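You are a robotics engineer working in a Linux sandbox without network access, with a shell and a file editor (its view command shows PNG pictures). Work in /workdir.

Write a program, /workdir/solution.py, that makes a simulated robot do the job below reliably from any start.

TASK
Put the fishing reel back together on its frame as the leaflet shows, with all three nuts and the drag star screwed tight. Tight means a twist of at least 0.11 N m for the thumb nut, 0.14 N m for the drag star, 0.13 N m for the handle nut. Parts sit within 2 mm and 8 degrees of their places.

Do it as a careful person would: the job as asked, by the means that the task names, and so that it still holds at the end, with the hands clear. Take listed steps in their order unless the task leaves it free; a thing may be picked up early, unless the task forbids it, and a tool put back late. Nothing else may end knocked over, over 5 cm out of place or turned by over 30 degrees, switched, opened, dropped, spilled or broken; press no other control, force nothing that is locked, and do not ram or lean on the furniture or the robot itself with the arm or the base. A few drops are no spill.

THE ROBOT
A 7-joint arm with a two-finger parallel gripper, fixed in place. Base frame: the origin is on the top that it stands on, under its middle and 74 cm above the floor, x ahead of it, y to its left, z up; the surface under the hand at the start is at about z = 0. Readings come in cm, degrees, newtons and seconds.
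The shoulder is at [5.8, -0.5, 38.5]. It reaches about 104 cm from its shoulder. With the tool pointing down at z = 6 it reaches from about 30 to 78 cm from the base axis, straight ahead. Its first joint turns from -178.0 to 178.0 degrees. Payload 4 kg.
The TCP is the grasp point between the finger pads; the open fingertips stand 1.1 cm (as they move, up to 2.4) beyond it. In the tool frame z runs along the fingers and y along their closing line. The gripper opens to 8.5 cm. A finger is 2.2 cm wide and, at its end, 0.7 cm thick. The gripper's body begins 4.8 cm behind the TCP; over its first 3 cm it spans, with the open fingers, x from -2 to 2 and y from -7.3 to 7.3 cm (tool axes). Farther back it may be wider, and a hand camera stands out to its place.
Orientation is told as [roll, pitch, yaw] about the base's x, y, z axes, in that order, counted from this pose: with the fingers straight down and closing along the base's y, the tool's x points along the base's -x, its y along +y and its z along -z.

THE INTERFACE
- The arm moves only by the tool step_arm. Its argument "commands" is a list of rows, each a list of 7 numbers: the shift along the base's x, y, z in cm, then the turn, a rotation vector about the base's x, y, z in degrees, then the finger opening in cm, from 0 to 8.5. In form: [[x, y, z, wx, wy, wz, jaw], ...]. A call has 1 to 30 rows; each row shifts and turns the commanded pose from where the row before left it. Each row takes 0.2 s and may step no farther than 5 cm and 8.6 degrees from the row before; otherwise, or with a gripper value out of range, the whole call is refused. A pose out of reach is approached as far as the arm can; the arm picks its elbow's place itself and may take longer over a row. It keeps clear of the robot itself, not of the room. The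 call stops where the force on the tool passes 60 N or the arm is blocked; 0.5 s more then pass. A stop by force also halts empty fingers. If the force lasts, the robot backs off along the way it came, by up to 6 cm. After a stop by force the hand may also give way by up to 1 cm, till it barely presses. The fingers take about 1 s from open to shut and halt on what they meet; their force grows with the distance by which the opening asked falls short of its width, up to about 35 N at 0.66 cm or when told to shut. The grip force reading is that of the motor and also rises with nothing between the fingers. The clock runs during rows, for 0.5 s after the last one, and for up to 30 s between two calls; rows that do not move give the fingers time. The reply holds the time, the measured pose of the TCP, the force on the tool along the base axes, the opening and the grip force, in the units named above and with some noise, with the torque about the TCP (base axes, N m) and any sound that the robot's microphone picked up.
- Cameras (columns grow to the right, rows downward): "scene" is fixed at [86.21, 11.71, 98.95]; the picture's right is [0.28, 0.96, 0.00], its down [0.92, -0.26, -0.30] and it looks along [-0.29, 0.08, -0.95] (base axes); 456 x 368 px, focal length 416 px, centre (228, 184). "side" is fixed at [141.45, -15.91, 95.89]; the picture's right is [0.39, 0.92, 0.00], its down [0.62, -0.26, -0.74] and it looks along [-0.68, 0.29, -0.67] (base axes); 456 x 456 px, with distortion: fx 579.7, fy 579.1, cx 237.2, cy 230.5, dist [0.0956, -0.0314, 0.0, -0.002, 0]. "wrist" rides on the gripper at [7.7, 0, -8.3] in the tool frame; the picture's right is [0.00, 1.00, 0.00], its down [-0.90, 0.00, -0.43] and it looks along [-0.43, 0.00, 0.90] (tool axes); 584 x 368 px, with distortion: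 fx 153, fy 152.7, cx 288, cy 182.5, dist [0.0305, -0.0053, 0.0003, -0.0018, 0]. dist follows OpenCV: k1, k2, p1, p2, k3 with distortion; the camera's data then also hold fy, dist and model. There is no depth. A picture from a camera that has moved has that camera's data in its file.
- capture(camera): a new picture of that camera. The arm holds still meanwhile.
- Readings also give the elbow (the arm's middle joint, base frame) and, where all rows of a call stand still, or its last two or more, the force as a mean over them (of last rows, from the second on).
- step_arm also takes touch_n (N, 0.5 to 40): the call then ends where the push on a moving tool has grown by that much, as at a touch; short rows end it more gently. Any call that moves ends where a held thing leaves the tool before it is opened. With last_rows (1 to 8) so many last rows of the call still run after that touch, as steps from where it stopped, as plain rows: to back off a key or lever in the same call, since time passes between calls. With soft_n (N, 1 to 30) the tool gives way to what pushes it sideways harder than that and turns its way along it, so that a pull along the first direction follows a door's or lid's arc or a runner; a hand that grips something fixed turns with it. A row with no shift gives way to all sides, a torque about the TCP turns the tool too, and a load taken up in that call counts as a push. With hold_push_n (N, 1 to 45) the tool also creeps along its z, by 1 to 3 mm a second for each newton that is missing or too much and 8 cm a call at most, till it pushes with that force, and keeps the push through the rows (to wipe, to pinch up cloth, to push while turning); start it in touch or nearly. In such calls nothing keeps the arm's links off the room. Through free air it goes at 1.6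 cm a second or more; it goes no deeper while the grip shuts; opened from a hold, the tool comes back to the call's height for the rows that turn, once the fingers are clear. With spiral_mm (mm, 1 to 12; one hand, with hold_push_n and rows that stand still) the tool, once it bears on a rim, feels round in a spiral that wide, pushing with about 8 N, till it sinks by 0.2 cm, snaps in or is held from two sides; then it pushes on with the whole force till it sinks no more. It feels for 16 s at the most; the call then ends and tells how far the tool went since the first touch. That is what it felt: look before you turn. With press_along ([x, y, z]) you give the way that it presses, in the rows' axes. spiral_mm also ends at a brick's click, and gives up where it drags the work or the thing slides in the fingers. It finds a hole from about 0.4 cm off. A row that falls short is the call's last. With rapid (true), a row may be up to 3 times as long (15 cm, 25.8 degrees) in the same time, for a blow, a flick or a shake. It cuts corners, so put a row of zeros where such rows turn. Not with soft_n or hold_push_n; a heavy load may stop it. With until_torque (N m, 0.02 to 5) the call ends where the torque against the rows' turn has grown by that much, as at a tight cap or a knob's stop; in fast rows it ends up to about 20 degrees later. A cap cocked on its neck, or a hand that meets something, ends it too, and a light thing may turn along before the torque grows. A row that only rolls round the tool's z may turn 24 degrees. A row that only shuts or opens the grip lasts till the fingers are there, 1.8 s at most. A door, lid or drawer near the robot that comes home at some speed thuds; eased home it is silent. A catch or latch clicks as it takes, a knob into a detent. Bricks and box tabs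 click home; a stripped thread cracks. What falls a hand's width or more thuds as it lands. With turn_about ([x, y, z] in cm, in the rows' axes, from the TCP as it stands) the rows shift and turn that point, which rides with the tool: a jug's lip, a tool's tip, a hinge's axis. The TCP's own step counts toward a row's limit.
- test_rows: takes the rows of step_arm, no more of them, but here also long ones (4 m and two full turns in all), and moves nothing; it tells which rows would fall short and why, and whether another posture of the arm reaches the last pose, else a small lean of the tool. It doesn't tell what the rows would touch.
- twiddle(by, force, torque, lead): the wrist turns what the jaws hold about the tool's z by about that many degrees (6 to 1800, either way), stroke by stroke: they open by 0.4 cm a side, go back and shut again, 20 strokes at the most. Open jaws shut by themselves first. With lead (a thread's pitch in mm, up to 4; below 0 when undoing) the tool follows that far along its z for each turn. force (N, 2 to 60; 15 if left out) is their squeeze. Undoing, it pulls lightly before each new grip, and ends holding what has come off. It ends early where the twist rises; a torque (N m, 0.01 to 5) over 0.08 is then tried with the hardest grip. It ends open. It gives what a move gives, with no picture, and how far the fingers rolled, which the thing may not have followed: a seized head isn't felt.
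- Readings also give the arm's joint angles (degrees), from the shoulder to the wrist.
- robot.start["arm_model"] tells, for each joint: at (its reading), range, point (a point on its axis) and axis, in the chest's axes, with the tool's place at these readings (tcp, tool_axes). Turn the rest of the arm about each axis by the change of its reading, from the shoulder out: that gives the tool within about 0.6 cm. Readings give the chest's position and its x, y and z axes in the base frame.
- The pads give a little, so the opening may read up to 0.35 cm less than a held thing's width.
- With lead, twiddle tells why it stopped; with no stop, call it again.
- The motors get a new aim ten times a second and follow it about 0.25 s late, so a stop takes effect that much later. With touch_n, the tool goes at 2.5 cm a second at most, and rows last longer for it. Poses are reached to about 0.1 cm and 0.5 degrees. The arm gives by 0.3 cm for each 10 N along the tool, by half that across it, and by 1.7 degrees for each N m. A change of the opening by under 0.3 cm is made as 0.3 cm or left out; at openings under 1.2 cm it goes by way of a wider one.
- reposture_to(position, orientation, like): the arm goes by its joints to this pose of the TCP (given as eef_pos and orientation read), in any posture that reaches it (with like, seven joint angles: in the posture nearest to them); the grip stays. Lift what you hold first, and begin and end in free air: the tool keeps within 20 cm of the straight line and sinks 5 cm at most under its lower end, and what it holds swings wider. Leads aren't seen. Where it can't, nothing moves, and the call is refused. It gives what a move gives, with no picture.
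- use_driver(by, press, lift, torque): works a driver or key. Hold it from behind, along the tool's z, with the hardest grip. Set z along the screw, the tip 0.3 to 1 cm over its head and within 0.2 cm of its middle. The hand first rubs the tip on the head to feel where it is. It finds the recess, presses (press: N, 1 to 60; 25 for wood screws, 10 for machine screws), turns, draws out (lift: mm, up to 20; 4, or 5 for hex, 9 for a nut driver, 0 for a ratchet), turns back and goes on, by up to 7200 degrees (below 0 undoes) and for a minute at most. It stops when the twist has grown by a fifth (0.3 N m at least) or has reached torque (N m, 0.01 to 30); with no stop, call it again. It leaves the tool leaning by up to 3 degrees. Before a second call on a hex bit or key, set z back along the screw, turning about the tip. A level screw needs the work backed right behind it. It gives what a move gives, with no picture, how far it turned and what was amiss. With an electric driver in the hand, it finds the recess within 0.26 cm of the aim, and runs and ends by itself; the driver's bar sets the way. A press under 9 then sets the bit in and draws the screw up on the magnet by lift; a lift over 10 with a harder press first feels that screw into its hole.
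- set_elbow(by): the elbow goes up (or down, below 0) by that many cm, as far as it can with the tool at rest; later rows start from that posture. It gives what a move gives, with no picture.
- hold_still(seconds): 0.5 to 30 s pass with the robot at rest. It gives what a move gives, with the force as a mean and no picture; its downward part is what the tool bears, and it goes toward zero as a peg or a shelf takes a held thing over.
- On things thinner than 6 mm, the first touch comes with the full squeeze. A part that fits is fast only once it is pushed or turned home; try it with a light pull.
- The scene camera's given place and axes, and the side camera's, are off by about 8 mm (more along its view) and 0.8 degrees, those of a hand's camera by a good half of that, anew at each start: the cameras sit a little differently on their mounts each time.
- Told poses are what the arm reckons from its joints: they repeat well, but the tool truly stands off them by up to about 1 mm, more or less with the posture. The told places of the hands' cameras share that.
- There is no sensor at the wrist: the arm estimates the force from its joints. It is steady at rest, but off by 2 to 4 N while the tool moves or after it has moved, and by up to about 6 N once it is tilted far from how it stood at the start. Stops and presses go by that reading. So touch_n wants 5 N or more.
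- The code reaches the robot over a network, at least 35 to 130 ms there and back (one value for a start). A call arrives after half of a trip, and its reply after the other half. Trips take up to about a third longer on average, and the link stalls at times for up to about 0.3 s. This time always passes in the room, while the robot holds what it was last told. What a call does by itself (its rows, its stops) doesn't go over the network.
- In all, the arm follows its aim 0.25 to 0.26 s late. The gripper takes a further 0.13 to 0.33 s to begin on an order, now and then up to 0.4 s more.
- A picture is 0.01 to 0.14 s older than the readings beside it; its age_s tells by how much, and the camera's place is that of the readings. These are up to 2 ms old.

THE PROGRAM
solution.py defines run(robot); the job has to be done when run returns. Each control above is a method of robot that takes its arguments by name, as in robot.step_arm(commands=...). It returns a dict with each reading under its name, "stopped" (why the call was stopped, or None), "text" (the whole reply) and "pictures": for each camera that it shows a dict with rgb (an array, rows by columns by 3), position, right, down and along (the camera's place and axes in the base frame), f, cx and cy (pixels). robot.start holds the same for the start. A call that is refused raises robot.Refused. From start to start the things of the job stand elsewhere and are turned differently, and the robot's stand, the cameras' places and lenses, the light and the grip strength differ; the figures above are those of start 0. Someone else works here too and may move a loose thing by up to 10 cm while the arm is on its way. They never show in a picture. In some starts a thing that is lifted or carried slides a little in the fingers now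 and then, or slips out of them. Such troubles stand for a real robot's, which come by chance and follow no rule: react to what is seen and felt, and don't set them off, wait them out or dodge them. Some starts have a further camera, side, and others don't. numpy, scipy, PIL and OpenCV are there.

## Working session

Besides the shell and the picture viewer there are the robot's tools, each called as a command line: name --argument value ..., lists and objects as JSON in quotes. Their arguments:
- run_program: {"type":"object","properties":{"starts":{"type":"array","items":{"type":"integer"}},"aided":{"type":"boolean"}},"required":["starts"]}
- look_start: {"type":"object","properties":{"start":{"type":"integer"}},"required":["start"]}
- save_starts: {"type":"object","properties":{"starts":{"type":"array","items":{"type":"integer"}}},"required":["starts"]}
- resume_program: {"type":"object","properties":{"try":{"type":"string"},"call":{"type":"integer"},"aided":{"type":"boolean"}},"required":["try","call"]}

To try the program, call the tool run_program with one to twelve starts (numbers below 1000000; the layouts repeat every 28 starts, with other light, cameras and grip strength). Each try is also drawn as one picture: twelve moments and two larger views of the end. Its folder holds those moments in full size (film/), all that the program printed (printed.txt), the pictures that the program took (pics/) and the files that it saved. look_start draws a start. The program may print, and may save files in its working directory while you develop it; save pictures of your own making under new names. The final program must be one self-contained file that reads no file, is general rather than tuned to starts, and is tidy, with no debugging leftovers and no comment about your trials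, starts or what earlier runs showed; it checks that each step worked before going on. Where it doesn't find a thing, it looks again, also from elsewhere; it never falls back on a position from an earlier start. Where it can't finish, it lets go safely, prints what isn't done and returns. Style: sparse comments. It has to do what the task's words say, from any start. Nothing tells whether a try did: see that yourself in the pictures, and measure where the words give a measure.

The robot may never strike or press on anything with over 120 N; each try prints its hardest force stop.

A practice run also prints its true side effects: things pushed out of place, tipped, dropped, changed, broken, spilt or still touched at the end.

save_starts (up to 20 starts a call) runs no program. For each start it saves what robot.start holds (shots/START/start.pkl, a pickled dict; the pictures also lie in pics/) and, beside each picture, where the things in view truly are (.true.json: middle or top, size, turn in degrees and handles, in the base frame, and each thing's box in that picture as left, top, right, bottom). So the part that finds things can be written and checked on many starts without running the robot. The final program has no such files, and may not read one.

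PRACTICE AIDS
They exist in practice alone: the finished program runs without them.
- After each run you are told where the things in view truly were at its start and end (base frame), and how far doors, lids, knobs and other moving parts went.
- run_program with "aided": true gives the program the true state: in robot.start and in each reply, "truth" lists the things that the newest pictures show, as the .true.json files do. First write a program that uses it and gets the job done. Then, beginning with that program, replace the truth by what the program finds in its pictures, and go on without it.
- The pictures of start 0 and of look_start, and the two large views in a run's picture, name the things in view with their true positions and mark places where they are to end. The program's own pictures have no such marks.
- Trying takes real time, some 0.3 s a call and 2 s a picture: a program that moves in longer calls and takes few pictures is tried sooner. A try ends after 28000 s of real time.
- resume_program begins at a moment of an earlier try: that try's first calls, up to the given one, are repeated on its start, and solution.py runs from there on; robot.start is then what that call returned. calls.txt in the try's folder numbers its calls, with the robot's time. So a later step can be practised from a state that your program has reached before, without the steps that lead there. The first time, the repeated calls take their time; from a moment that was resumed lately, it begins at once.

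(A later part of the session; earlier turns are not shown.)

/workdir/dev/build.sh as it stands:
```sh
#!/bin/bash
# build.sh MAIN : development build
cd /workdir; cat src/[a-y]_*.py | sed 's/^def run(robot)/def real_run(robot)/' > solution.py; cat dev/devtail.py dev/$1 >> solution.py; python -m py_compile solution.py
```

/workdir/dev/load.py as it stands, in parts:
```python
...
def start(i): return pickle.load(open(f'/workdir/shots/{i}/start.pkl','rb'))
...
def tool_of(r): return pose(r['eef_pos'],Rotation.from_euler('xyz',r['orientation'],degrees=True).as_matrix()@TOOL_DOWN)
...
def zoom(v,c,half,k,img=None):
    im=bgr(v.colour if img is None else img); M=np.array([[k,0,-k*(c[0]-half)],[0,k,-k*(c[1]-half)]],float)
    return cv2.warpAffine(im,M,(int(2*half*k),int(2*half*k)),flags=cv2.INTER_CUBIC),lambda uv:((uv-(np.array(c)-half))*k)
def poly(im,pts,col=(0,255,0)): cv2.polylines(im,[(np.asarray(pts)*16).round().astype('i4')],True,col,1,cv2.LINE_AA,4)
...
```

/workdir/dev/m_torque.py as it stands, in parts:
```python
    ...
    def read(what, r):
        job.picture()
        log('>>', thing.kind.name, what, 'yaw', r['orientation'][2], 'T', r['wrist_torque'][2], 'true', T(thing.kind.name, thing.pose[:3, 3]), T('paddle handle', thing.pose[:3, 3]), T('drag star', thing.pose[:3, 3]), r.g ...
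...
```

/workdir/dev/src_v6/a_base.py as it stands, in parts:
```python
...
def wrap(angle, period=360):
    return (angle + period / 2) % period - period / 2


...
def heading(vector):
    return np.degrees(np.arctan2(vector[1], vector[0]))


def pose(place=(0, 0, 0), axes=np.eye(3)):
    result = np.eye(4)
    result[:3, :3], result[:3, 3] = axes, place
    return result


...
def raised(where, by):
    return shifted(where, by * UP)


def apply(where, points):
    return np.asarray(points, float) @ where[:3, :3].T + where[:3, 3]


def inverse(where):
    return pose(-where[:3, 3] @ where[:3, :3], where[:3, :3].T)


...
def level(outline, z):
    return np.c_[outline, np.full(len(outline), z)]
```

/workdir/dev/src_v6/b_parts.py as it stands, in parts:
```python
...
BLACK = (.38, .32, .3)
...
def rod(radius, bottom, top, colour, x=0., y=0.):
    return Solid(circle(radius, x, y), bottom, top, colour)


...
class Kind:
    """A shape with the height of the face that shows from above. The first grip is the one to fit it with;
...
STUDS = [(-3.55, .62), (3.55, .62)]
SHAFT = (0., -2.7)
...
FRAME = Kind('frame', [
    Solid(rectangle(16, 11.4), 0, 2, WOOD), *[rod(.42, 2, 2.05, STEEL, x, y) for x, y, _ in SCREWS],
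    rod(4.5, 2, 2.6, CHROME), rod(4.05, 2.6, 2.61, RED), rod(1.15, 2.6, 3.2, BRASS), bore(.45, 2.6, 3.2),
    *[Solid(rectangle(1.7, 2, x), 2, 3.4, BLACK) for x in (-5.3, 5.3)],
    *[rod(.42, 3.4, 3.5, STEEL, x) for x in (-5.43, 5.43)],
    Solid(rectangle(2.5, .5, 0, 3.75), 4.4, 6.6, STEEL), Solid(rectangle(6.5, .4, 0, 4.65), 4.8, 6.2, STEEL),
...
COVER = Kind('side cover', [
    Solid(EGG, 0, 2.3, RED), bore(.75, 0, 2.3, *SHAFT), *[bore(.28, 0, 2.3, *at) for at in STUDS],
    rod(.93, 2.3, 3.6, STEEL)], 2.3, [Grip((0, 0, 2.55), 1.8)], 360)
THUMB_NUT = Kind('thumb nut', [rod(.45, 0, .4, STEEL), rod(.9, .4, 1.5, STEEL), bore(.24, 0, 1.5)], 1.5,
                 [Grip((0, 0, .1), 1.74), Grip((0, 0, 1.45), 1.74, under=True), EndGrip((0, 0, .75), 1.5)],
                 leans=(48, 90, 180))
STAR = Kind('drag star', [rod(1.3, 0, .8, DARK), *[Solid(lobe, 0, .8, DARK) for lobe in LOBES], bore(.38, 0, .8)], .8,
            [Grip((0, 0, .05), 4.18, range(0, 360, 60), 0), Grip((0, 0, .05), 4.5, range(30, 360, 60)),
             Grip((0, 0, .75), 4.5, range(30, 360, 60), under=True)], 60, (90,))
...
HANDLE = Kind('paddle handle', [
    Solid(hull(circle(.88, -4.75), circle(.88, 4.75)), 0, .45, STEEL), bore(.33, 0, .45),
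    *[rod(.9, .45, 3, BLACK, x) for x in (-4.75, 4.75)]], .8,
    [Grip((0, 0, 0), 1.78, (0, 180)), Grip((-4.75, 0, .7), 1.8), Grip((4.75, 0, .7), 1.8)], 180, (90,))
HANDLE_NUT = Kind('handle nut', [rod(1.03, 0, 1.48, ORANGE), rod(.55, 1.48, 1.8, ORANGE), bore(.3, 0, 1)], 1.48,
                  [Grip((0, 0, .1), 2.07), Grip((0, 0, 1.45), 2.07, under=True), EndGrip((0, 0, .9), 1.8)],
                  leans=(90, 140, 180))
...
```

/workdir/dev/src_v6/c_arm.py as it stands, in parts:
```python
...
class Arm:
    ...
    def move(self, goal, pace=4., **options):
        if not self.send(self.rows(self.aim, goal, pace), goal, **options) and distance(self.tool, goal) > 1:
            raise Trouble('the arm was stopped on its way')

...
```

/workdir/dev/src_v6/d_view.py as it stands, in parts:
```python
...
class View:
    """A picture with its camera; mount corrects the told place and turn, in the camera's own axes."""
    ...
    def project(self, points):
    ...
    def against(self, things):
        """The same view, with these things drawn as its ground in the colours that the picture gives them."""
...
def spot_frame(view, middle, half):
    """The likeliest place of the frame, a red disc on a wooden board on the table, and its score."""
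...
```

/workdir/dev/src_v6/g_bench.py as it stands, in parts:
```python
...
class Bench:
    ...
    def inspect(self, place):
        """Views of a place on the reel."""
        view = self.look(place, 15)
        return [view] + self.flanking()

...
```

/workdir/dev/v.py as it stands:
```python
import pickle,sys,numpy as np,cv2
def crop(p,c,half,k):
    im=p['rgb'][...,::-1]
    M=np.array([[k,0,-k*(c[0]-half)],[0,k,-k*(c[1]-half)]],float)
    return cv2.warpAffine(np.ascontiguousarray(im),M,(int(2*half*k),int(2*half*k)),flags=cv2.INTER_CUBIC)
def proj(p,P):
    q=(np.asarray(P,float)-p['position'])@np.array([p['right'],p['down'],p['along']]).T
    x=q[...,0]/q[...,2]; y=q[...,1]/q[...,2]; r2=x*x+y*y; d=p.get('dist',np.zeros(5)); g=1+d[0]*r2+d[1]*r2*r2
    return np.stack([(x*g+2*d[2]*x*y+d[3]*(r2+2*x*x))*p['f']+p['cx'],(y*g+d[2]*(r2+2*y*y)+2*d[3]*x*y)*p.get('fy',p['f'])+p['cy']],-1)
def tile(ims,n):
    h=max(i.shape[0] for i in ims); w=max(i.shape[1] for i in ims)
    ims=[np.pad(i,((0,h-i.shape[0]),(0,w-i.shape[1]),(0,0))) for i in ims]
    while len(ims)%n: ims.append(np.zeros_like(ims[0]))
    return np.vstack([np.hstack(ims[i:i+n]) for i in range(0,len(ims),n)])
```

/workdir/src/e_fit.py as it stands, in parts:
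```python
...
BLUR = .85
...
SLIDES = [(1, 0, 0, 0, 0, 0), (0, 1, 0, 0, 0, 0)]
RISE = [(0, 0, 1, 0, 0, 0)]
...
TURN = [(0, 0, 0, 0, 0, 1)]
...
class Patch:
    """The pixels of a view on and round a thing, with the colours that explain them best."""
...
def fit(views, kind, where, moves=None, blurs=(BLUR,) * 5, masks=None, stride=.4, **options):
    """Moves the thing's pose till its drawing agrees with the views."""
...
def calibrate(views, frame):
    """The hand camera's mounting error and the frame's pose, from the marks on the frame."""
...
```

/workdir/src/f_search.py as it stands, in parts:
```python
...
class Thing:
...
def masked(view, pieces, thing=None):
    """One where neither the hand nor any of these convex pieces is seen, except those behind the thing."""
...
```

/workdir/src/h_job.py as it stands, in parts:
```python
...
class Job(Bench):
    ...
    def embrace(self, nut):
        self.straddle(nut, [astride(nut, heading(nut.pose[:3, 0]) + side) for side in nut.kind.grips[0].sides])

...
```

View /workdir/runs/028_start204/film.png

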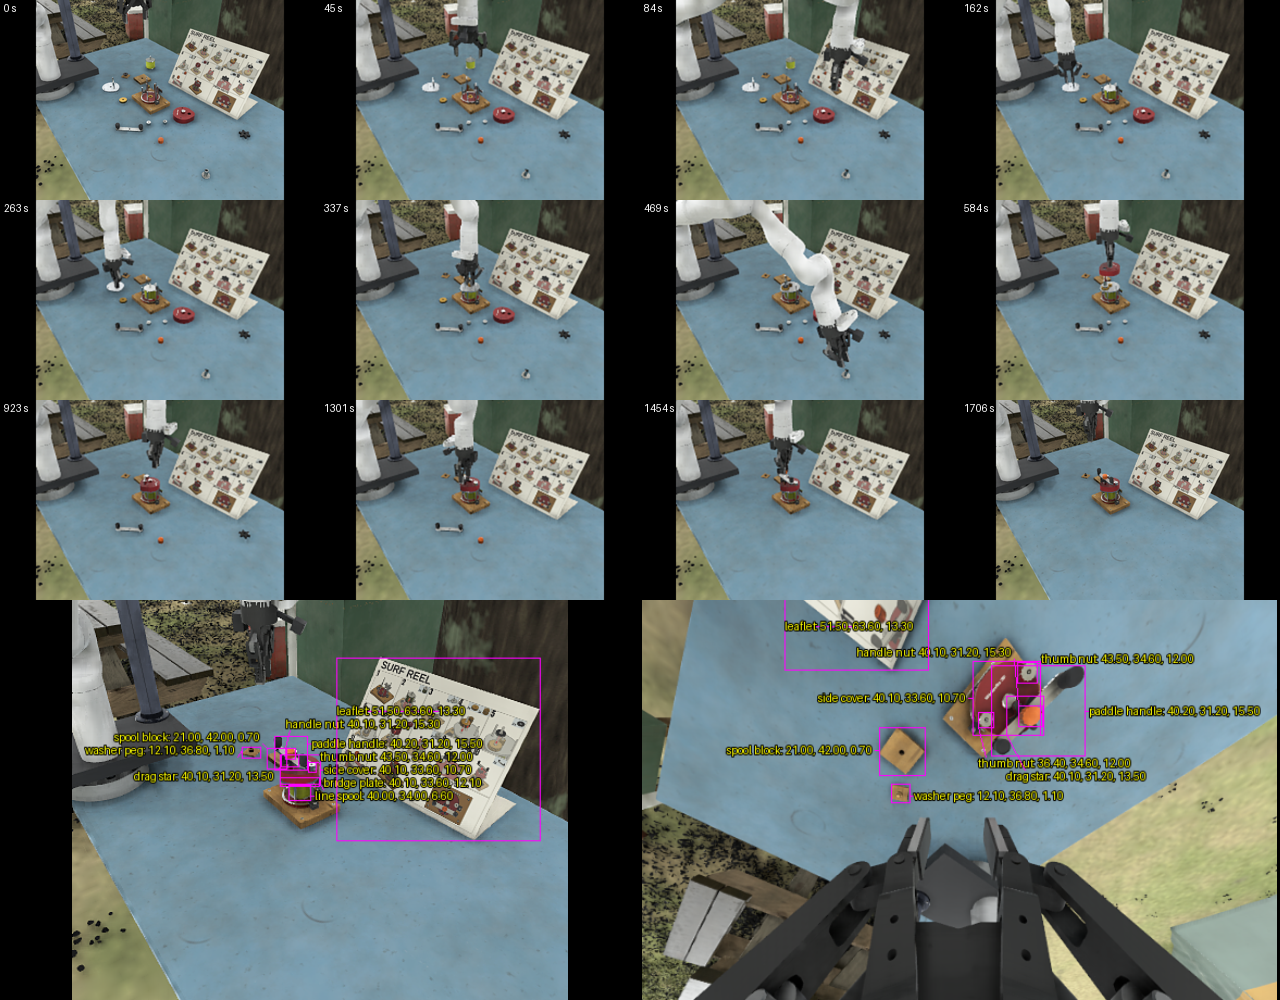

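```bash
cd /workdir; cat dev/load.py; cat runs/028_start204/pics/004_wrist.json; grep -n capture runs/028_start204/calls.txt | tr '\n' ';' | cut -c1-2500; cat dev/t_hyaw.py | head -40
```

```text
import sys,pickle,json,time,glob,os
for f in sorted(glob.glob('/workdir/src/[a-y]_*.py')): exec(compile(open(f).read(),f,'exec'))
sys.path.insert(0,'/workdir/dev')
from v import tile
np.set_printoptions(precision=3,suppress=True,linewidth=180)
def start(i): return pickle.load(open(f'/workdir/shots/{i}/start.pkl','rb'))
class Fake:
    def __init__(s,i): s.start=start(i)
def tool_of(r): return pose(r['eef_pos'],Rotation.from_euler('xyz',r['orientation'],degrees=True).as_matrix()@TOOL_DOWN)
def bgr(c): return np.ascontiguousarray(np.clip(c*np.array([112,138,148]),0,255).astype('u1')[...,::-1])
def zoom(v,c,half,k,img=None):
    im=bgr(v.colour if img is None else img); M=np.array([[k,0,-k*(c[0]-half)],[0,k,-k*(c[1]-half)]],float)
    return cv2.warpAffine(im,M,(int(2*half*k),int(2*half*k)),flags=cv2.INTER_CUBIC),lambda uv:((uv-(np.array(c)-half))*k)
def poly(im,pts,col=(0,255,0)): cv2.polylines(im,[(np.asarray(pts)*16).round().astype('i4')],True,col,1,cv2.LINE_AA,4)
def log(*a): print(*a)
def tag(*a): pass
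KINDS={k.name: k for k in (SPOOL, PLATE, PINION, GEAR, WASHER, SLEEVE, COVER, THUMB_NUT, STAR, HANDLE, HANDLE_NUT, BLOCK, PEG)}
def true_pose(t):
    w = flat(*t['centre'][:2], t['yaw'], t['foot_top_z'][0])
    return w @ flat(0, .4) if t['name'] in ('bridge plate','side cover') else w
class Run:
        d=pickle.load(open(f'/workdir/runs/{path}/rec.pkl','rb')); s.rec=d['rec']; s.start=d['start']; s.x=d['extra']; s.path=path
        s.lens=inverse(tool_of(s.start))@View(s.start['pictures']['wrist']).told
    def view(s,i):
        r=s.rec[i]; p=dict(r['pic']); p['rgb']=cv2.imdecode(p['rgb'],1)
        v=View(p,s.x.get('mount',np.zeros(6)),s.lens,r['width']); v.truth=r['truth']; v.tags=r.get('tags',[]); v.index=i
        return v
    def tagged(s,t,name=None): return [i for i,r in enumerate(s.rec) if any(g[0]==t and (name is None or g[1]==name) for g in r.get('tags',[]))]
DATA=[f'012_start{i}' for i in (0,2,3,4,7,9,11,16,22,24,26,27)]

D13=[f'013_start{i}' for i in (1,5,6,8,10,12,13,14,15,17,19,26)]
def truth_of(v,k,near):
    ts=[t for t in v.truth or [] if t['name']==k.name]
    if not ts: return None
    t=min(ts,key=lambda t:np.linalg.norm(true_pose(t)[:3,3]-near[:3,3])); return true_pose(t),t
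D14=[f'014_start{i}' for i in (1,8,11,12,19,20,21,23,25,18,3,7)]
{"position": [39.99, 34.45, 41.91], "right": [0.7137, -0.7005, -0.0022], "down": [-0.6307, -0.6438, 0.4334], "along": [-0.305, -0.3079, -0.9012], "f": 153.0, "cx": 288.0, "cy": 182.5, "fy": 152.7, "dist": [0.0305, -0.0053, 0.0003, -0.0018, 0], "model": "radial", "age_s": 0.034}3:3 10.4 s capture;5:5 11.7 s capture;7:7 17.6 s capture;9:9 21.4 s capture;11:11 25.9 s capture;13:13 31.0 s capture;15:15 36.1 s capture;17:17 40.6 s capture;19:19 44.9 s capture;21:21 60.8 s capture;23:23 69.1 s capture;25:25 77.1 s capture;27:27 80.9 s capture;29:29 83.7 s capture;31:31 87.5 s capture;33:33 119.5 s capture;36:36 124.2 s capture;43:43 131.5 s capture;48:48 140.2 s capture;58:58 161.9 s capture;63:63 170.2 s capture;70:70 177.6 s capture;75:75 189.2 s capture;77:77 195.0 s capture;79:79 200.7 s capture;81:81 216.4 s capture;83:83 218.2 s capture;88:88 255.1 s capture;94:94 261.6 s capture;99:99 275.8 s capture;109:109 290.4 s capture;112:112 296.0 s capture;119:119 302.9 s capture;124:124 314.2 s capture;135:135 349.6 s capture;139:139 354.5 s capture;146:146 361.4 s capture;151:151 371.0 s capture;159:159 385.8 s capture;161:161 387.6 s capture;163:163 390.2 s capture;166:166 394.9 s capture;170:170 399.6 s capture;175:175 409.5 s capture;183:183 427.7 s capture;186:186 433.7 s capture;193:193 441.2 s capture;198:198 449.1 s capture;208:208 464.7 s capture;211:211 468.9 s capture;218:218 476.0 s capture;223:223 487.9 s capture;230:230 505.7 s capture;233:233 510.0 s capture;237:237 515.0 s capture;242:242 528.4 s capture;251:251 554.3 s capture;253:253 556.2 s capture;255:255 558.8 s capture;258:258 566.5 s capture;262:262 571.3 s capture;267:267 580.4 s capture;278:278 602.3 s capture;281:281 606.6 s capture;288:288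 614.3 s capture;293:293 626.0 s capture;344:344 905.8 s capture;347:347 910.2 s capture;354:354 917.2 s capture;359:359 925.8 s capture;405:405 1173.8 s capture;408:408 1180.5 s capture;415:415 1188.1 s capture;426:426 1213.3 s capture;428:428 1215.0 s capture;430:430 1217.2 s capture;433:433 1222.3 s capture;437:437 1227.5 s capture;442:442 1234.7 s capture;475:475 1400.0 s capture;478:478 1405.1 s capture;483:483 1411.0 s capture;488:488 1421.6 s capture;498:498 1434.7 s capture;501:501 1438.8 s capture;505:505 1443.5 s capture;510:510 1454.1 s capture;544:544 1696.7 s capture;546:546 1698.5 s capture;548:548 1701.0 s capture;
exec(open('/workdir/dev/load.py').read())
import sys
ims=[]
for s in sys.argv[1:]:
    try: R=Run(s)
    except Exception as e: print(s,e); continue
    fr=R.x['frame']; H=fr@flat(*SHAFT,0,13.9)
    idx=R.tagged('hand','paddle handle')
    if not idx: continue
    out=[]
    for i in range(idx[-1],len(R.rec)):
        v=R.view(i)
        g=[fit([v],HANDLE,H@flat(0,0,t),TURN) for t in range(-20,21,10)]
        w=ranked([v],[v.clear],HANDLE,g)[0]
        out.append((i,round(wrap(heading(w[:3,0])-heading(fr[:3,0]),180),1),round(Patch(v,HANDLE,w).seen,2), round(gain([v],[v.clear],HANDLE,w))))
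        if s.endswith('110'):
            c=v.project(H[:3,3]); im,f=zoom(v,c,80,2.5)
            for so in HANDLE.solids: poly(im,f(v.project(apply(H,level(so.outline,so.top)))))
            ims.append(im)
    print(s,out)
cv2.imwrite('pics/m.png',tile(ims,4))
```

```bash
cd /workdir; export OMP_NUM_THREADS=1; rm -f pics/m.png; cat > dev/t_end.py <<'EOF'
# offsets of the top parts from their places, measured against the thumb nuts in a try's last pictures
exec(open('/workdir/dev/load.py').read())
def log(*a): pass
LENS=None
def pic(path):
    d=json.load(open(path[:-4]+'.json')); d['rgb']=cv2.imread(path)[...,::-1].copy(); return d
def load(run):
    fs=sorted(glob.glob(f'/workdir/runs/{run}/pics/*_wrist.png'),key=lambda f:int(os.path.basename(f).split('_')[0]))
    return fs
s0=start(0); LENS=inverse(tool_of(s0))@View(s0['pictures']['wrist']).told
def calib(fs):
    vs=[View(pic(f),np.zeros(6),LENS,8.5) for f in fs[1:14]]
    # the calibration views: tool pointing down at heights 27 and 16.5
    zs=[v.tool[2,3] for v in vs]
    k=next(i for i in range(len(vs)) if abs(zs[i]-27)<1 and abs(zs[i+1]-16.5)<1)
    v0=vs[k-1]; 
    sc,fr=spot_frame(v0,v0.place,25)
    return calibrate(vs[k:k+7],fr)
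if __name__=='__main__':
  ims=[]
  for run in sys.argv[1:]:
    fs=load(run); mount,fr=calib(fs)
    vs=[View(pic(f),mount,LENS,3) for f in fs[-3:]]
    res={}
    P={'nutL':(THUMB_NUT,(*STUDS[0],11.3)),'nutR':(THUMB_NUT,(*STUDS[1],11.3)),'hnut':(HANDLE_NUT,(*SHAFT,14.4)),'handle':(HANDLE,(*SHAFT,13.9))}
    for n,(k,p) in P.items():
        others=[apply(fr@pose(q),s.ends) for m,(kk,q) in P.items() if m!=n and q[2]>p[2] for s in kk.solids if not s.hole]
        things=[Thing(FRAME,fr),Thing(COVER,fr@pose((0,0,8.9))),Thing(STAR,fr@pose((*SHAFT,13)))]+[Thing(kk,fr@pose(q)) for m,(kk,q) in P.items() if m!=n and q[2]<p[2]]
        bs=[v.against(things) for v in vs]
        masks=[masked(v,others) for v in vs]
        w=fit(bs,k,fr@pose(p),None,(1.5,1.2,1)+(BLUR,)*6,masks)
        l=inverse(fr)@w; res[n]=l[:2,3]-p[:2]
        if n=='handle': yaw=wrap(heading(l[:3,0]),180)
    base=(res['nutL']+res['nutR'])/2
    print(run,'frame',fr[:2,3].round(2),round(heading(fr[:3,0]),1),'nuts',res['nutL'].round(2),res['nutR'].round(2),'| hnut',(res['hnut']-base).round(2),'handle',(res['handle']-base).round(2),'yaw',round(yaw,1),'h-n',(res['handle']-res['hnut']).round(2),flush=True)
    im,f=zoom(vs[0],vs[0].project(apply(fr,(0,-1,13))),70,2.3); ims.append(im)
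  cv2.imwrite('pics/m.png',tile(ims,4))
EOF
python dev/t_end.py $(for i in $(seq 196 207); do echo 028_start$i; done)
```

```text
028_start196 frame [49.94 29.02] 0.1 nuts [-0.01 -0.02] [-0.01 -0.03] | hnut [-0.03 -0.03] handle [-0.04  0.07] yaw -0.5 h-n [-0.01  0.1 ]
028_start197 frame [33.98 25.  ] -89.9 nuts [-0.02 -0.02] [-0.03 -0.  ] | hnut [ 0.02 -0.07] handle [-0.02 -0.  ] yaw -0.6 h-n [-0.04  0.06]
028_start198 frame [44.94 33.94] 0.1 nuts [ 0.   -0.01] [-0.02 -0.  ] | hnut [-0.08 -0.01] handle [-0.07 -0.06] yaw -0.4 h-n [ 0.01 -0.05]
028_start199 frame [44.97 36.15] -179.6 nuts [-0.   -0.04] [ 0.01 -0.01] | hnut [ 0.03 -0.03] handle [ 0.11 -0.06] yaw -0.1 h-n [ 0.08 -0.02]
028_start200 frame [50.19 -0.85] 45.1 nuts [ 0.04 -0.  ] [-0.03 -0.01] | hnut [-0.07 -0.  ] handle [-0.07 -0.06] yaw 0.0 h-n [ 0.   -0.06]
028_start201 frame [44.99 28.94] 0.0 nuts [ 0.01 -0.06] [-0.03 -0.04] | hnut [-0.06 -0.04] handle [-0.07 -0.04] yaw -0.3 h-n [-0.01 -0.  ]
028_start202 frame [57.3  -6.47] 135.2 nuts [ 0.01 -0.04] [-0.   -0.01] | hnut [-0.01 -0.03] handle [-0.02  0.02] yaw -0.4 h-n [-0.01  0.05]
028_start203 frame [40.08 33.99] 0.1 nuts [ 0.   -0.02] [ 0.03 -0.03] | hnut [-0.07 -0.03] handle [-0.19 -0.04] yaw -0.6 h-n [-0.12 -0.01]
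028_start204 frame [40.06 33.96] -0.0 nuts [-0.   -0.05] [-0.02 -0.03] | hnut [ 0.05 -0.05] handle [ 0.09 -0.03] yaw -0.6 h-n [0.04 0.02]
028_start205 frame [57.42 13.39] 45.1 nuts [0.01 0.01] [-0.03  0.04] | hnut [ 0.   -0.04] handle [ 0.01 -0.08] yaw -0.6 h-n [ 0.01 -0.04]
028_start206 frame [50.27 -0.54] 45.1 nuts [-0.01  0.  ] [-0.06 -0.01] | hnut [0.09 0.02] handle [0.02 0.12] yaw 0.0 h-n [-0.08  0.1 ]
028_start207 frame [54.89 28.99] -0.1 nuts [ 0.   -0.01] [-0.01 -0.03] | hnut [-0.09  0.01] handle [-0.08  0.1 ] yaw -0.4 h-n [0.01 0.09]
```

```bash
cd /workdir; export OMP_NUM_THREADS=1; rm -f pics/m.png; cat > dev/t_end2.py <<'EOF'
# the handle's offset and the shaft's in the pictures taken before the handle nut goes on
import sys
args=sys.argv[1:]; __name__='x'
exec(open('/workdir/dev/t_end.py').read())
ims=[]
for run in args:
    fs=load(run); mount,fr=calib(fs)
    out=[]
    for f_ in fs[-4:]:
        v=View(pic(f_),mount,LENS,2.1)
        res={}
        P={'nutL':(THUMB_NUT,(*STUDS[0],11.3)),'nutR':(THUMB_NUT,(*STUDS[1],11.3)),'handle':(HANDLE,(*SHAFT,13.9))}
        for n,(k,p) in P.items():
            others=[apply(fr@pose(q),s.ends) for m,(kk,q) in P.items() if m!=n and q[2]>p[2] for s in kk.solids if not s.hole]
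            others.append(apply(fr@pose((*SHAFT,14.4)),HANDLE_NUT.ends) if f_!=fs[-4] else apply(fr@pose((*SHAFT,16.9)),HANDLE_NUT.ends))
            things=[Thing(FRAME,fr),Thing(COVER,fr@pose((0,0,8.9))),Thing(STAR,fr@pose((*SHAFT,13)))]+[Thing(kk,fr@pose(q)) for m,(kk,q) in P.items() if m!=n and q[2]<p[2]]
            b=v.against(things); m=masked(v,others)
            w=fit([b],k,fr@pose(p),None,(1.5,1.2,1)+(BLUR,)*6,[m])
            l=inverse(fr)@w; res[n]=(l[:2,3]-p[:2]).round(2); res[n+'s']=round(Patch(b,k,w,m).seen,1)
        out.append(res)
        if f_==fs[-4]:
            im,f=zoom(v,v.project(apply(fr,(0,-1,13))),90,1.8); ims.append(im)
    print(run)
    for r in out: print('   ',*[f"{n} {r[n]} {r[n+'s']}" for n in P])
cv2.imwrite('pics/m.png',tile(ims,4))
EOF
python dev/t_end2.py $(for i in $(seq 196 207); do echo 028_start$i; done)
```

```text
028_start196
    nutL [-0.    0.02] 1.0 nutR [-0.03  0.02] 1.0 handle [ 0.01 -0.1 ] 0.6000000238418579
    nutL [ 0.   -0.01] 1.0 nutR [-0.01 -0.02] 1.0 handle [-0.03  0.05] 0.800000011920929
    nutL [-0.01 -0.02] 1.0 nutR [-0.04 -0.  ] 0.8999999761581421 handle [0.03 0.05] 0.800000011920929
    nutL [-0.   -0.04] 1.0 nutR [ 0.01 -0.05] 1.0 handle [-0.1   0.04] 0.800000011920929
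028_start197
    nutL [-0.02 -0.  ] 1.0 nutR [-0.01 -0.03] 1.0 handle [-0.14 -0.23] 0.6000000238418579
    nutL [-0.02 -0.04] 1.0 nutR [-0.03 -0.02] 1.0 handle [-0.05 -0.03] 0.800000011920929
    nutL [ 0.01 -0.03] 1.0 nutR [-0.02 -0.03] 1.0 handle [0.08 0.04] 0.8999999761581421
    nutL [-0.06  0.01] 0.5 nutR [-0.04  0.02] 0.8999999761581421 handle [-0.15 -0.04] 0.800000011920929
028_start198
    nutL [0.02 0.02] 1.0 nutR [0. 0.] 1.0 handle [ 0.03 -0.06] 0.6000000238418579
    nutL [-0.02 -0.01] 1.0 nutR [-0.05 -0.02] 1.0 handle [-0.09 -0.06] 0.800000011920929
    nutL [ 0.03 -0.03] 1.0 nutR [-0.01 -0.02] 0.8999999761581421 handle [ 0.05 -0.1 ] 0.800000011920929
    nutL [-0.02  0.03] 1.0 nutR [-0.01  0.02] 1.0 handle [-0.14 -0.04] 0.800000011920929
028_start199
    nutL [-0.04 -0.01] 0.8999999761581421 nutR [0.21 0.24] 0.20000000298023224 handle [ 0.04 -0.07] 0.800000011920929
    nutL [ 0.01 -0.04] 1.0 nutR [-0.02 -0.04] 1.0 handle [ 0.14 -0.1 ] 0.800000011920929
    nutL [ 0.04 -0.01] 1.0 nutR [0.03 0.  ] 1.0 handle [ 0.1  -0.04] 0.800000011920929
    nutL [-0.04 -0.07] 0.800000011920929 nutR [-0.04 -0.09] 0.20000000298023224 handle [ 0.09 -0.15] 0.8999999761581421
028_start200
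    nutL [0.07 0.  ] 0.8999999761581421 nutR [-0.01  0.  ] 1.0 handle [-0.04  0.02] 0.800000011920929
    nutL [ 0.09 -0.03] 1.0 nutR [-0.01  0.01] 1.0 handle [-0.13 -0.05] 0.800000011920929
    nutL [0.03 0.  ] 0.20000000298023224 nutR [-0.05 -0.02] 0.800000011920929 handle [-0.15 -0.1 ] 0.8999999761581421
    nutL [ 0.04 -0.  ] 1.0 nutR [ 0.02 -0.01] 1.0 handle [ 0.04 -0.03] 0.800000011920929
028_start201
    nutL [ 0.04 -0.02] 1.0 nutR [ 0.03 -0.01] 1.0 handle [ 0.02 -0.1 ] 0.5
    nutL [-0.01 -0.04] 1.0 nutR [-0.03 -0.03] 1.0 handle [-0.08 -0.09] 0.800000011920929
    nutL [ 0.01 -0.07] 1.0 nutR [-0.04 -0.05] 0.800000011920929 handle [ 0.   -0.11] 0.800000011920929
    nutL [-0.01 -0.03] 1.0 nutR [-0.02 -0.04] 1.0 handle [-0.14 -0.07] 0.800000011920929
028_start202
    nutL [0.02 0.02] 0.6000000238418579 nutR [-0.18 -0.05] 0.0 handle [-0.03  0.02] 0.6000000238418579
    nutL [ 0.05 -0.05] 1.0 nutR [-0.01 -0.01] 1.0 handle [ 0.03 -0.01] 0.800000011920929
    nutL [ 0.03 -0.01] 1.0 nutR [ 0.01 -0.01] 1.0 handle [-0.04  0.05] 0.800000011920929
    nutL [-0.03 -0.07] 0.8999999761581421 nutR [-0.04 -0.05] 0.30000001192092896 handle [-0.04 -0.07] 0.8999999761581421
028_start203
    nutL [-0.01 -0.04] 1.0 nutR [-0.01 -0.04] 1.0 handle [-0.11 -0.19] 0.6000000238418579
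    nutL [ 0.03 -0.03] 1.0 nutR [ 0.03 -0.05] 1.0 handle [-0.17 -0.08] 0.800000011920929
    nutL [-0.03 -0.  ] 1.0 nutR [-0.01 -0.01] 0.5 handle [-0.16 -0.08] 0.800000011920929
    nutL [ 0.02 -0.04] 1.0 nutR [ 0.03 -0.03] 1.0 handle [-0.23 -0.04] 0.800000011920929
028_start204
    nutL [-0.02 -0.04] 1.0 nutR [-0.05  0.  ] 1.0 handle [ 0.13 -0.05] 0.6000000238418579
    nutL [-0.02 -0.03] 1.0 nutR [-0.02 -0.03] 1.0 handle [ 0.08 -0.07] 0.800000011920929
    nutL [ 0.03 -0.05] 0.8999999761581421 nutR [-0.02 -0.03] 0.4000000059604645 handle [ 0.15 -0.1 ] 0.8999999761581421
    nutL [-0.03 -0.04] 1.0 nutR [-0.03 -0.03] 1.0 handle [ 0.03 -0.04] 0.8999999761581421
028_start205
    nutL [-0.  0.] 0.0 nutR [-0.04  0.06] 0.6000000238418579 handle [0.06 0.09] 0.6000000238418579
    nutL [0.03 0.03] 1.0 nutR [-0.04  0.03] 1.0 handle [-0.01 -0.06] 0.800000011920929
    nutL [-0.    0.05] 0.6000000238418579 nutR [-0.04  0.05] 0.8999999761581421 handle [-0.09 -0.06] 0.800000011920929
    nutL [ 0.02 -0.  ] 1.0 nutR [-0.01  0.02] 1.0 handle [ 0.12 -0.05] 0.800000011920929
028_start206
    nutL [-0. -0.] 0.0 nutR [-0.04 -0.03] 0.5 handle [0.   0.09] 0.6000000238418579
    nutL [ 0.01 -0.  ] 1.0 nutR [-0.05 -0.  ] 1.0 handle [-0.04  0.12] 0.800000011920929
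    nutL [-0.03  0.01] 0.4000000059604645 nutR [-0.08 -0.  ] 0.8999999761581421 handle [-0.11  0.11] 0.800000011920929
    nutL [-0.01  0.  ] 1.0 nutR [-0.01 -0.01] 1.0 handle [0.07 0.14] 0.800000011920929
028_start207
    nutL [ 0.02 -0.03] 1.0 nutR [0.05 0.01] 1.0 handle [-0.    0.07] 0.800000011920929
    nutL [ 0.   -0.03] 1.0 nutR [ 0.   -0.04] 1.0 handle [-0.08  0.07] 0.800000011920929
    nutL [-0.    0.01] 0.8999999761581421 nutR [0. 0.] 0.6000000238418579 handle [0.03 0.07] 0.800000011920929
    nutL [-0.   -0.03] 1.0 nutR [-0.03 -0.03] 1.0 handle [-0.18  0.11] 0.800000011920929
```

```bash
cd /workdir; cat dev/m_crank.py dev/mkresume.py dev/devtail.py; sed -n '470,552p' runs/028_start203/calls.txt | tr '\n' ';'
```

```text
SAVED = {'chest position': [-0.0, -0.0, 38.5], 'arm_model': {'at': [-33.83, 32.51, -78.55, 90.15, 32.08, 83.66, 133.4], 'range': [[-175.0, 175.0], [-126.0, 126.0], [-175.0, 175.0], [2.0, 145.0], [-175.0, 175.0], [-117.0, 117.0], [-175.0, 175.0]], 'point': [[6.0, 0.0, -12.83], [5.7, -0.45, 0.0], [14.74, -7.27, 17.75], [23.76, -13.17, 35.82], [37.64, 2.28, 33.89], [44.87, 9.94, 32.73], [44.89, 9.95, 15.99]], 'axis': [[0.0, 0.0, 1.0], [0.5567, 0.8307, 0.0], [-0.4464, 0.2992, -0.8433], [-0.5761, 0.625, 0.5267], [-0.6835, -0.7218, 0.1089], [-0.7262, 0.6875, -0.0014], [-0.002, -0.0001, 1.0]], 'slides': [False, False, False, False, False, False, False], 'tcp': [44.92, 9.95, 1.78], 'tool_axes': [[-1.0, 0.0006, -0.002], [0.0006, 1.0, 0.0001], [0.002, 0.0001, -1.0]]}}
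EXTRA = {k: np.array(v) for k, v in {'lens': [[0.00044718305963509296, -0.9019952191271736, -0.43174578712366535, 7.715484547819095], [0.9999998936866439, 0.00045192413622418756, 9.160390903789617e-05, -0.07000000000000028], [0.00011249005390879272, -0.431745782187038, 0.9019953253258526, -8.323478731417815], [0.0, 0.0, 0.0, 1.0]], 'mount': [0.34389036627026526, 0.13492041403107713, 0.1716208886458941, -0.3680015277185303, -0.30445156239277893, -0.3160331329871802], 'frame': [[-0.7071673935025387, 0.7070461636744985, 0.0, 55.8501409352051], [-0.7070461636744985, -0.7071673935025387, 0.0, 7.697026580867618], [0.0, 0.0, 1.0, 0.0], [0.0, 0.0, 0.0, 1.0]], 'leaflet': [[-0.7314121614911145, 0.6819356641376779, 0.0, 82.01143089433614], [-0.6819356641376779, -0.7314121614911145, 0.0, -11.679941904276536], [0.0, 0.0, 1.0, 0.0], [0.0, 0.0, 0.0, 1.0]]}.items()}
def resumed(robot):
    reply = robot.step_arm(commands=[[0, 0, 0, 0, 0, 0, JAW]])
    robot.start = {**reply, **SAVED}
    job = Job.__new__(Job); job.robot, job.arm = robot, Arm(robot)
    job.things = [Thing(kind) for kind in [seat.kind for seat in SEATS] + list(HOLDERS)]; job.spots = []
    for k, v in EXTRA.items(): setattr(job, k, v)
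    return job

JAW = 3.1
def T(name):
    t = [t for t in _TRUTH if t['name'] == name][0]
    return t['centre'][2], t['yaw']
def dev_main(robot):
    job = resumed(robot)
    for thing, seat in zip(job.things, SEATS):
        thing.pose, thing.fitted = job.frame @ pose(seat.place), True
    handle, nut = job.things[10:12]; nut.turned = 2120
    real = job.skew
    def skew():
        e = real(); log('>>', e, T('paddle handle'), T('handle nut'), T('drag star'), heading(job.frame[:3, 0])); return e
    job.skew = skew
    down = job.screw_down
    def first(*a): job.screw_down = down
    job.screw_down = first
    job.tighten(nut, SEATS[-1]); skew()
    log('>> second test'); job.screw(nut, SEATS[-1], -240, .52); skew(); job.crank(50); skew()
    job.tighten(nut, SEATS[-1]); skew()
    job.withdraw(nut)
import pickle,sys,base64,numpy as np
d=pickle.load(open(f'/workdir/runs/{sys.argv[1]}/rec.pkl','rb'))
def plain(v): return v.tolist() if isinstance(v,np.ndarray) else v
s={k:v for k,v in d['start'].items() if k in ('arm_model','chest position')}
x={k:plain(v) for k,v in d['extra'].items() if k in('lens','mount','frame','leaflet')}
print(f'''
SAVED = {s!r}
EXTRA = {{k: np.array(v) for k, v in {x!r}.items()}}
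def resumed(robot):
    reply = robot.step_arm(commands=[[0, 0, 0, 0, 0, 0, JAW]])
    robot.start = {{**reply, **SAVED}}
    job = Job.__new__(Job); job.robot, job.arm = robot, Arm(robot)
    job.things = [Thing(kind) for kind in [seat.kind for seat in SEATS] + list(HOLDERS)]; job.spots = []
    for k, v in EXTRA.items(): setattr(job, k, v)
    return job
''')

# ======== development harness (not part of the final program)
import pickle as _pk, time as _tm, traceback as _tb
np.set_printoptions(precision=2, suppress=True, linewidth=200)
_LOG = open('log.txt', 'w'); _T0 = _tm.time(); _REC = []; _NOW = [0., 0]; _TRUTH = []
def log(*a):
    print(f'[{_NOW[0]:.0f}s #{_NOW[1]} p{len(_REC)} r{_tm.time()-_T0:.0f}]', *[round(float(x), 3) if isinstance(x, (float, np.floating)) else x for x in a], file=_LOG, flush=True)
def tag(*a):
    if _REC: _REC[-1].setdefault('tags', []).append(a)
_SKIP = ('t:','eef_pos','orientation','force','wrist_torque','gripper_w','grip_force','joint','elbow','chest')
class Proxy:
    def __init__(s, robot):
        s._r = robot; s.start = robot.start; s.Refused = robot.Refused; s.last = robot.start
        _TRUTH[:] = robot.start.get('truth', [])
    def __getattr__(s, name):
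        f = getattr(s._r, name)
        def call(**k):
            try: r = f(**k)
            except s._r.Refused as e:
                log('   .', name, 'REFUSED', str(e)[:200]); raise
            _NOW[1] += 1
            if 't' in r: _NOW[0] = r['t']
            if name == 'capture':
                p = dict(r['pictures'][k['camera']]); p['rgb'] = cv2.imencode('.png', p['rgb'])[1]
                _REC.append(dict(pic=p, truth=r.get('truth'), width=s.last['gripper_width'], call=_NOW[1], joints=s.last['joint angles']))
                _TRUTH[:] = r.get('truth') or []
            elif 'eef_pos' in r:
                s.last = r
                if name == 'twiddle' and not hasattr(Proxy, 'told'): Proxy.told = 1; log('KEYS', list(r))
                t = [l for l in r['text'].split('\n') if not l.startswith(_SKIP)]
                o = {a: b for a, b in k.items() if a not in ('commands', 'position', 'orientation', 'like')}
                log('   .', name[:4], len(k.get('commands', ())), o or '', 'p', r['eef_pos'], 'o', r['orientation'], 'F', r['force'], 'w', r['gripper_width'], 'g', r['grip_force'], 'q', [round(x) for x in r['joint angles']], t or '')
            return r
        return call
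def run(robot):
    try: dev_main(Proxy(robot))
    except Exception:
        log(_tb.format_exc()); print('EXC', _tb.format_exc()[-300:])
    finally:
        _pk.dump(dict(rec=_REC, start={k: v for k, v in robot.start.items()}, extra=globals().get('EXTRA')), open('rec.pkl', 'wb'))
470 1445.2 s step_arm;471 1446.1 s reposture_to;472 1447.1 s step_arm;473 1447.9 s step_arm;474 1449.5 s step_arm;475 1450.2 s step_arm;476 1451.0 s step_arm;477 1451.8 s step_arm;478 1452.6 s step_arm;479 1501.8 s twiddle;480 1502.6 s step_arm;481 1503.4 s step_arm;482 1504.2 s step_arm;483 1505.0 s step_arm;484 1564.2 s twiddle;485 1565.0 s step_arm;486 1565.8 s step_arm;487 1566.7 s step_arm;488 1643.0 s twiddle;489 1643.8 s step_arm;490 1644.6 s step_arm;491 1645.4 s step_arm;492 1646.2 s step_arm;493 1653.5 s twiddle;494 1654.3 s step_arm;495 1655.0 s step_arm;496 1655.8 s step_arm;497 1656.6 s step_arm;498 1663.3 s twiddle;499 1664.1 s step_arm;500 1664.9 s step_arm;501 1665.7 s step_arm;502 1672.1 s twiddle;503 1673.5 s step_arm;504 1674.9 s step_arm;505 1684.3 s reposture_to;506 1684.4 s capture;507 1686.1 s reposture_to;508 1686.2 s capture;509 1688.7 s reposture_to;510 1688.8 s capture;511 1691.8 s step_arm;512 1693.4 s step_arm;
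```

View /workdir/pics/m.png

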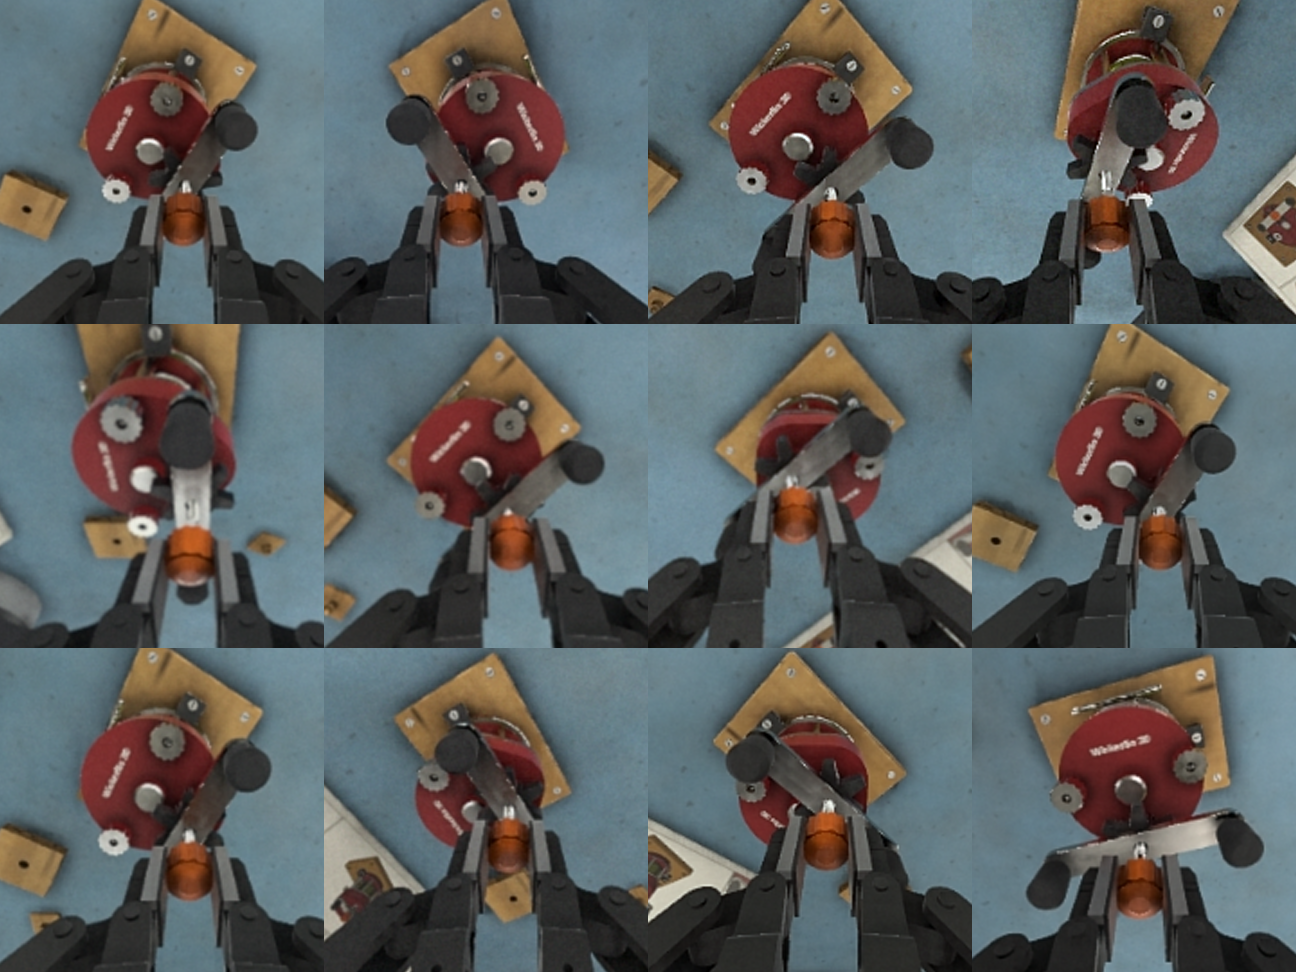

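```bash
cd /workdir; export OMP_NUM_THREADS=1; rm -f pics/m.png; cat > dev/t_end3.py <<'EOF'
import sys
args=sys.argv[1:]; __name__='x'
exec(open('/workdir/dev/t_end.py').read())
TRUE={196:(0,.05),197:(0,.05),198:(0,-.05),199:(.1,-.05),200:(.02,-.08),201:(0,-.05),202:(-.04,.04),203:(-.2,-.05),204:(.2,-.05),205:(0,0),206:(.09,.13),207:(0,.15)}
ims=[]; cal=pickle.load(open('dev/cal28.pkl','rb')) if os.path.exists('dev/cal28.pkl') else {}
def variant(top,r=.9):
    return Kind('h',[HANDLE.solids[0],HANDLE.solids[1],*[rod(r,.45,top,BLACK,x) for x in (-4.75,4.75)]],.8,symmetry=180)
for run in args:
    fs=load(run)
    if run not in cal: cal[run]=calib(fs); pickle.dump(cal,open('dev/cal28.pkl','wb'))
    mount,fr=cal[run]
    vs=[View(pic(f),mount,LENS,3) for f in fs[-3:]]
    P={'nutL':(THUMB_NUT,(*STUDS[0],11.3)),'nutR':(THUMB_NUT,(*STUDS[1],11.3)),'hnut':(HANDLE_NUT,(*SHAFT,14.4))}
    things=[Thing(FRAME,fr),Thing(COVER,fr@pose((0,0,8.9))),Thing(STAR,fr@pose((*SHAFT,13)))]+[Thing(kk,fr@pose(q)) for m,(kk,q) in P.items() if q[2]<13]
    bs=[v.against(things) for v in vs]
    masks=[masked(v,[apply(fr@pose((*SHAFT,14.4)),HANDLE_NUT.ends)]) for v in vs]
    p=np.array((0,-2.75,13.9)); out=[]
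    for k,views,ms,moves in ((HANDLE,vs,None,SLIDES+TURN+RISE),(HANDLE,bs,masks,SLIDES+TURN+RISE),(variant(3.15),bs,masks,SLIDES+TURN+RISE),(variant(3.15),vs,None,SLIDES+TURN)):
        w=fit(views,k,fr@pose(p),moves,(1.5,1.2,1)+(BLUR,)*6,ms)
        out.append(((inverse(fr)@w)[:3,3]-p).round(2))
    print(run[-3:],TRUE[int(run[-3:])],*out,flush=True)
    for v in vs[:2]:
        im,f=zoom(v,v.project(apply(fr,(0,-2.7,15))),75,2.1); 
        w=fr@pose(p)
        for so in HANDLE.solids: poly(im,f(v.project(apply(w,level(so.outline,so.top)))))
        ims.append(im)
cv2.imwrite('pics/m.png',tile(ims[12:24],4))
EOF
python dev/t_end3.py $(for i in $(seq 196 207); do echo 028_start$i; done)
```

```text
196 (0, 0.05) [-0.04  0.09 -0.08] [-0.03  0.09 -0.07] [-0.03  0.09 -0.22] [-0.1   0.12  0.  ]
197 (0, 0.05) [-0.06  0.04 -0.17] [-0.07  0.04 -0.15] [-0.07  0.04 -0.23] [0.01 0.05 0.  ]
198 (0, -0.05) [-0.04 -0.01 -0.13] [-0.03 -0.02 -0.13] [-0.04 -0.02 -0.26] [-0.14  0.02  0.  ]
199 (0.1, -0.05) [ 0.1  -0.04 -0.14] [ 0.1  -0.04 -0.11] [ 0.11 -0.04 -0.21] [ 0.12 -0.02 -0.  ]
200 (0.02, -0.08) [-0.04 -0.01 -0.19] [-0.05 -0.01 -0.17] [-0.04 -0.   -0.27] [-0.06 -0.03  0.  ]
201 (0, -0.05) [-0.05 -0.04 -0.11] [-0.04 -0.05 -0.11] [-0.04 -0.05 -0.25] [-0.14 -0.01  0.  ]
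202 (-0.04, 0.04) [-0.03  0.05 -0.18] [-0.03  0.05 -0.12] [-0.03  0.04 -0.22] [-0.02  0.07  0.  ]
203 (-0.2, -0.05) [-0.16 -0.04 -0.1 ] [-0.16 -0.02 -0.07] [-0.17 -0.03 -0.17] [-0.21 -0.01  0.  ]
204 (0.2, -0.05) [ 0.1  -0.03 -0.09] [ 0.11 -0.03 -0.08] [ 0.09 -0.02 -0.2 ] [ 0.02 -0.01  0.  ]
205 (0, 0) [ 0.03 -0.   -0.16] [ 0.02 -0.   -0.13] [ 0.02 -0.   -0.27] [-0. -0.  0.]
206 (0.09, 0.13) [ 0.    0.17 -0.17] [ 0.    0.18 -0.13] [-0.    0.18 -0.24] [-0.01  0.17  0.  ]
207 (0, 0.15) [-0.06  0.12 -0.16] [-0.07  0.13 -0.14] [-0.07  0.13 -0.28] [-0.14  0.15  0.  ]
```

```bash
cd /workdir; cat > dev/m_offsets.py <<'EOF'

EXTRA = {}
_ff = Job.find_frame
def _find_frame(job):
    views = _ff(job); EXTRA.update(lens=job.lens, mount=job.mount, frame=job.frame, leaflet=job.leaflet); return views
Job.find_frame = _find_frame
def probe(job, what, z):
    n = len(_REC); views = job.inspect(apply(job.frame, (*SHAFT, z)))
    for r in _REC[n:]: r.setdefault('tags', []).append(('probe', what))
    log('>> probe', what, [(t['name'], t['centre'], t['yaw']) for t in _TRUTH if t['name'] in ('bridge plate', 'drag sleeve', 'side cover', 'drag star', 'paddle handle', 'handle nut')])
_complete = Job.complete
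def complete(job, thing, seat):
    _complete(job, thing, seat)
    k = job.things.index(thing)
    if k in (1, 5, 6, 7, 8, 9, 10, 11): probe(job, f'{k}', 12 if k < 10 else 13.9)
Job.complete = complete
_screw = Job.screw
def screw(job, nut, seat, by, torque):
    if nut.kind is HANDLE_NUT and by == 40 and not hasattr(job, 'probed'):
        job.probed = True
        job.arm.move(raised(job.arm.aim, 4), 1.); probe(job, 'snug', 13.9); job.embrace(nut)
    return _screw(job, nut, seat, by, torque)
Job.screw = screw
def dev_main(robot):
    real_run(robot)
EOF
dev/build.sh m_offsets.py
```

```text
(no output)
```

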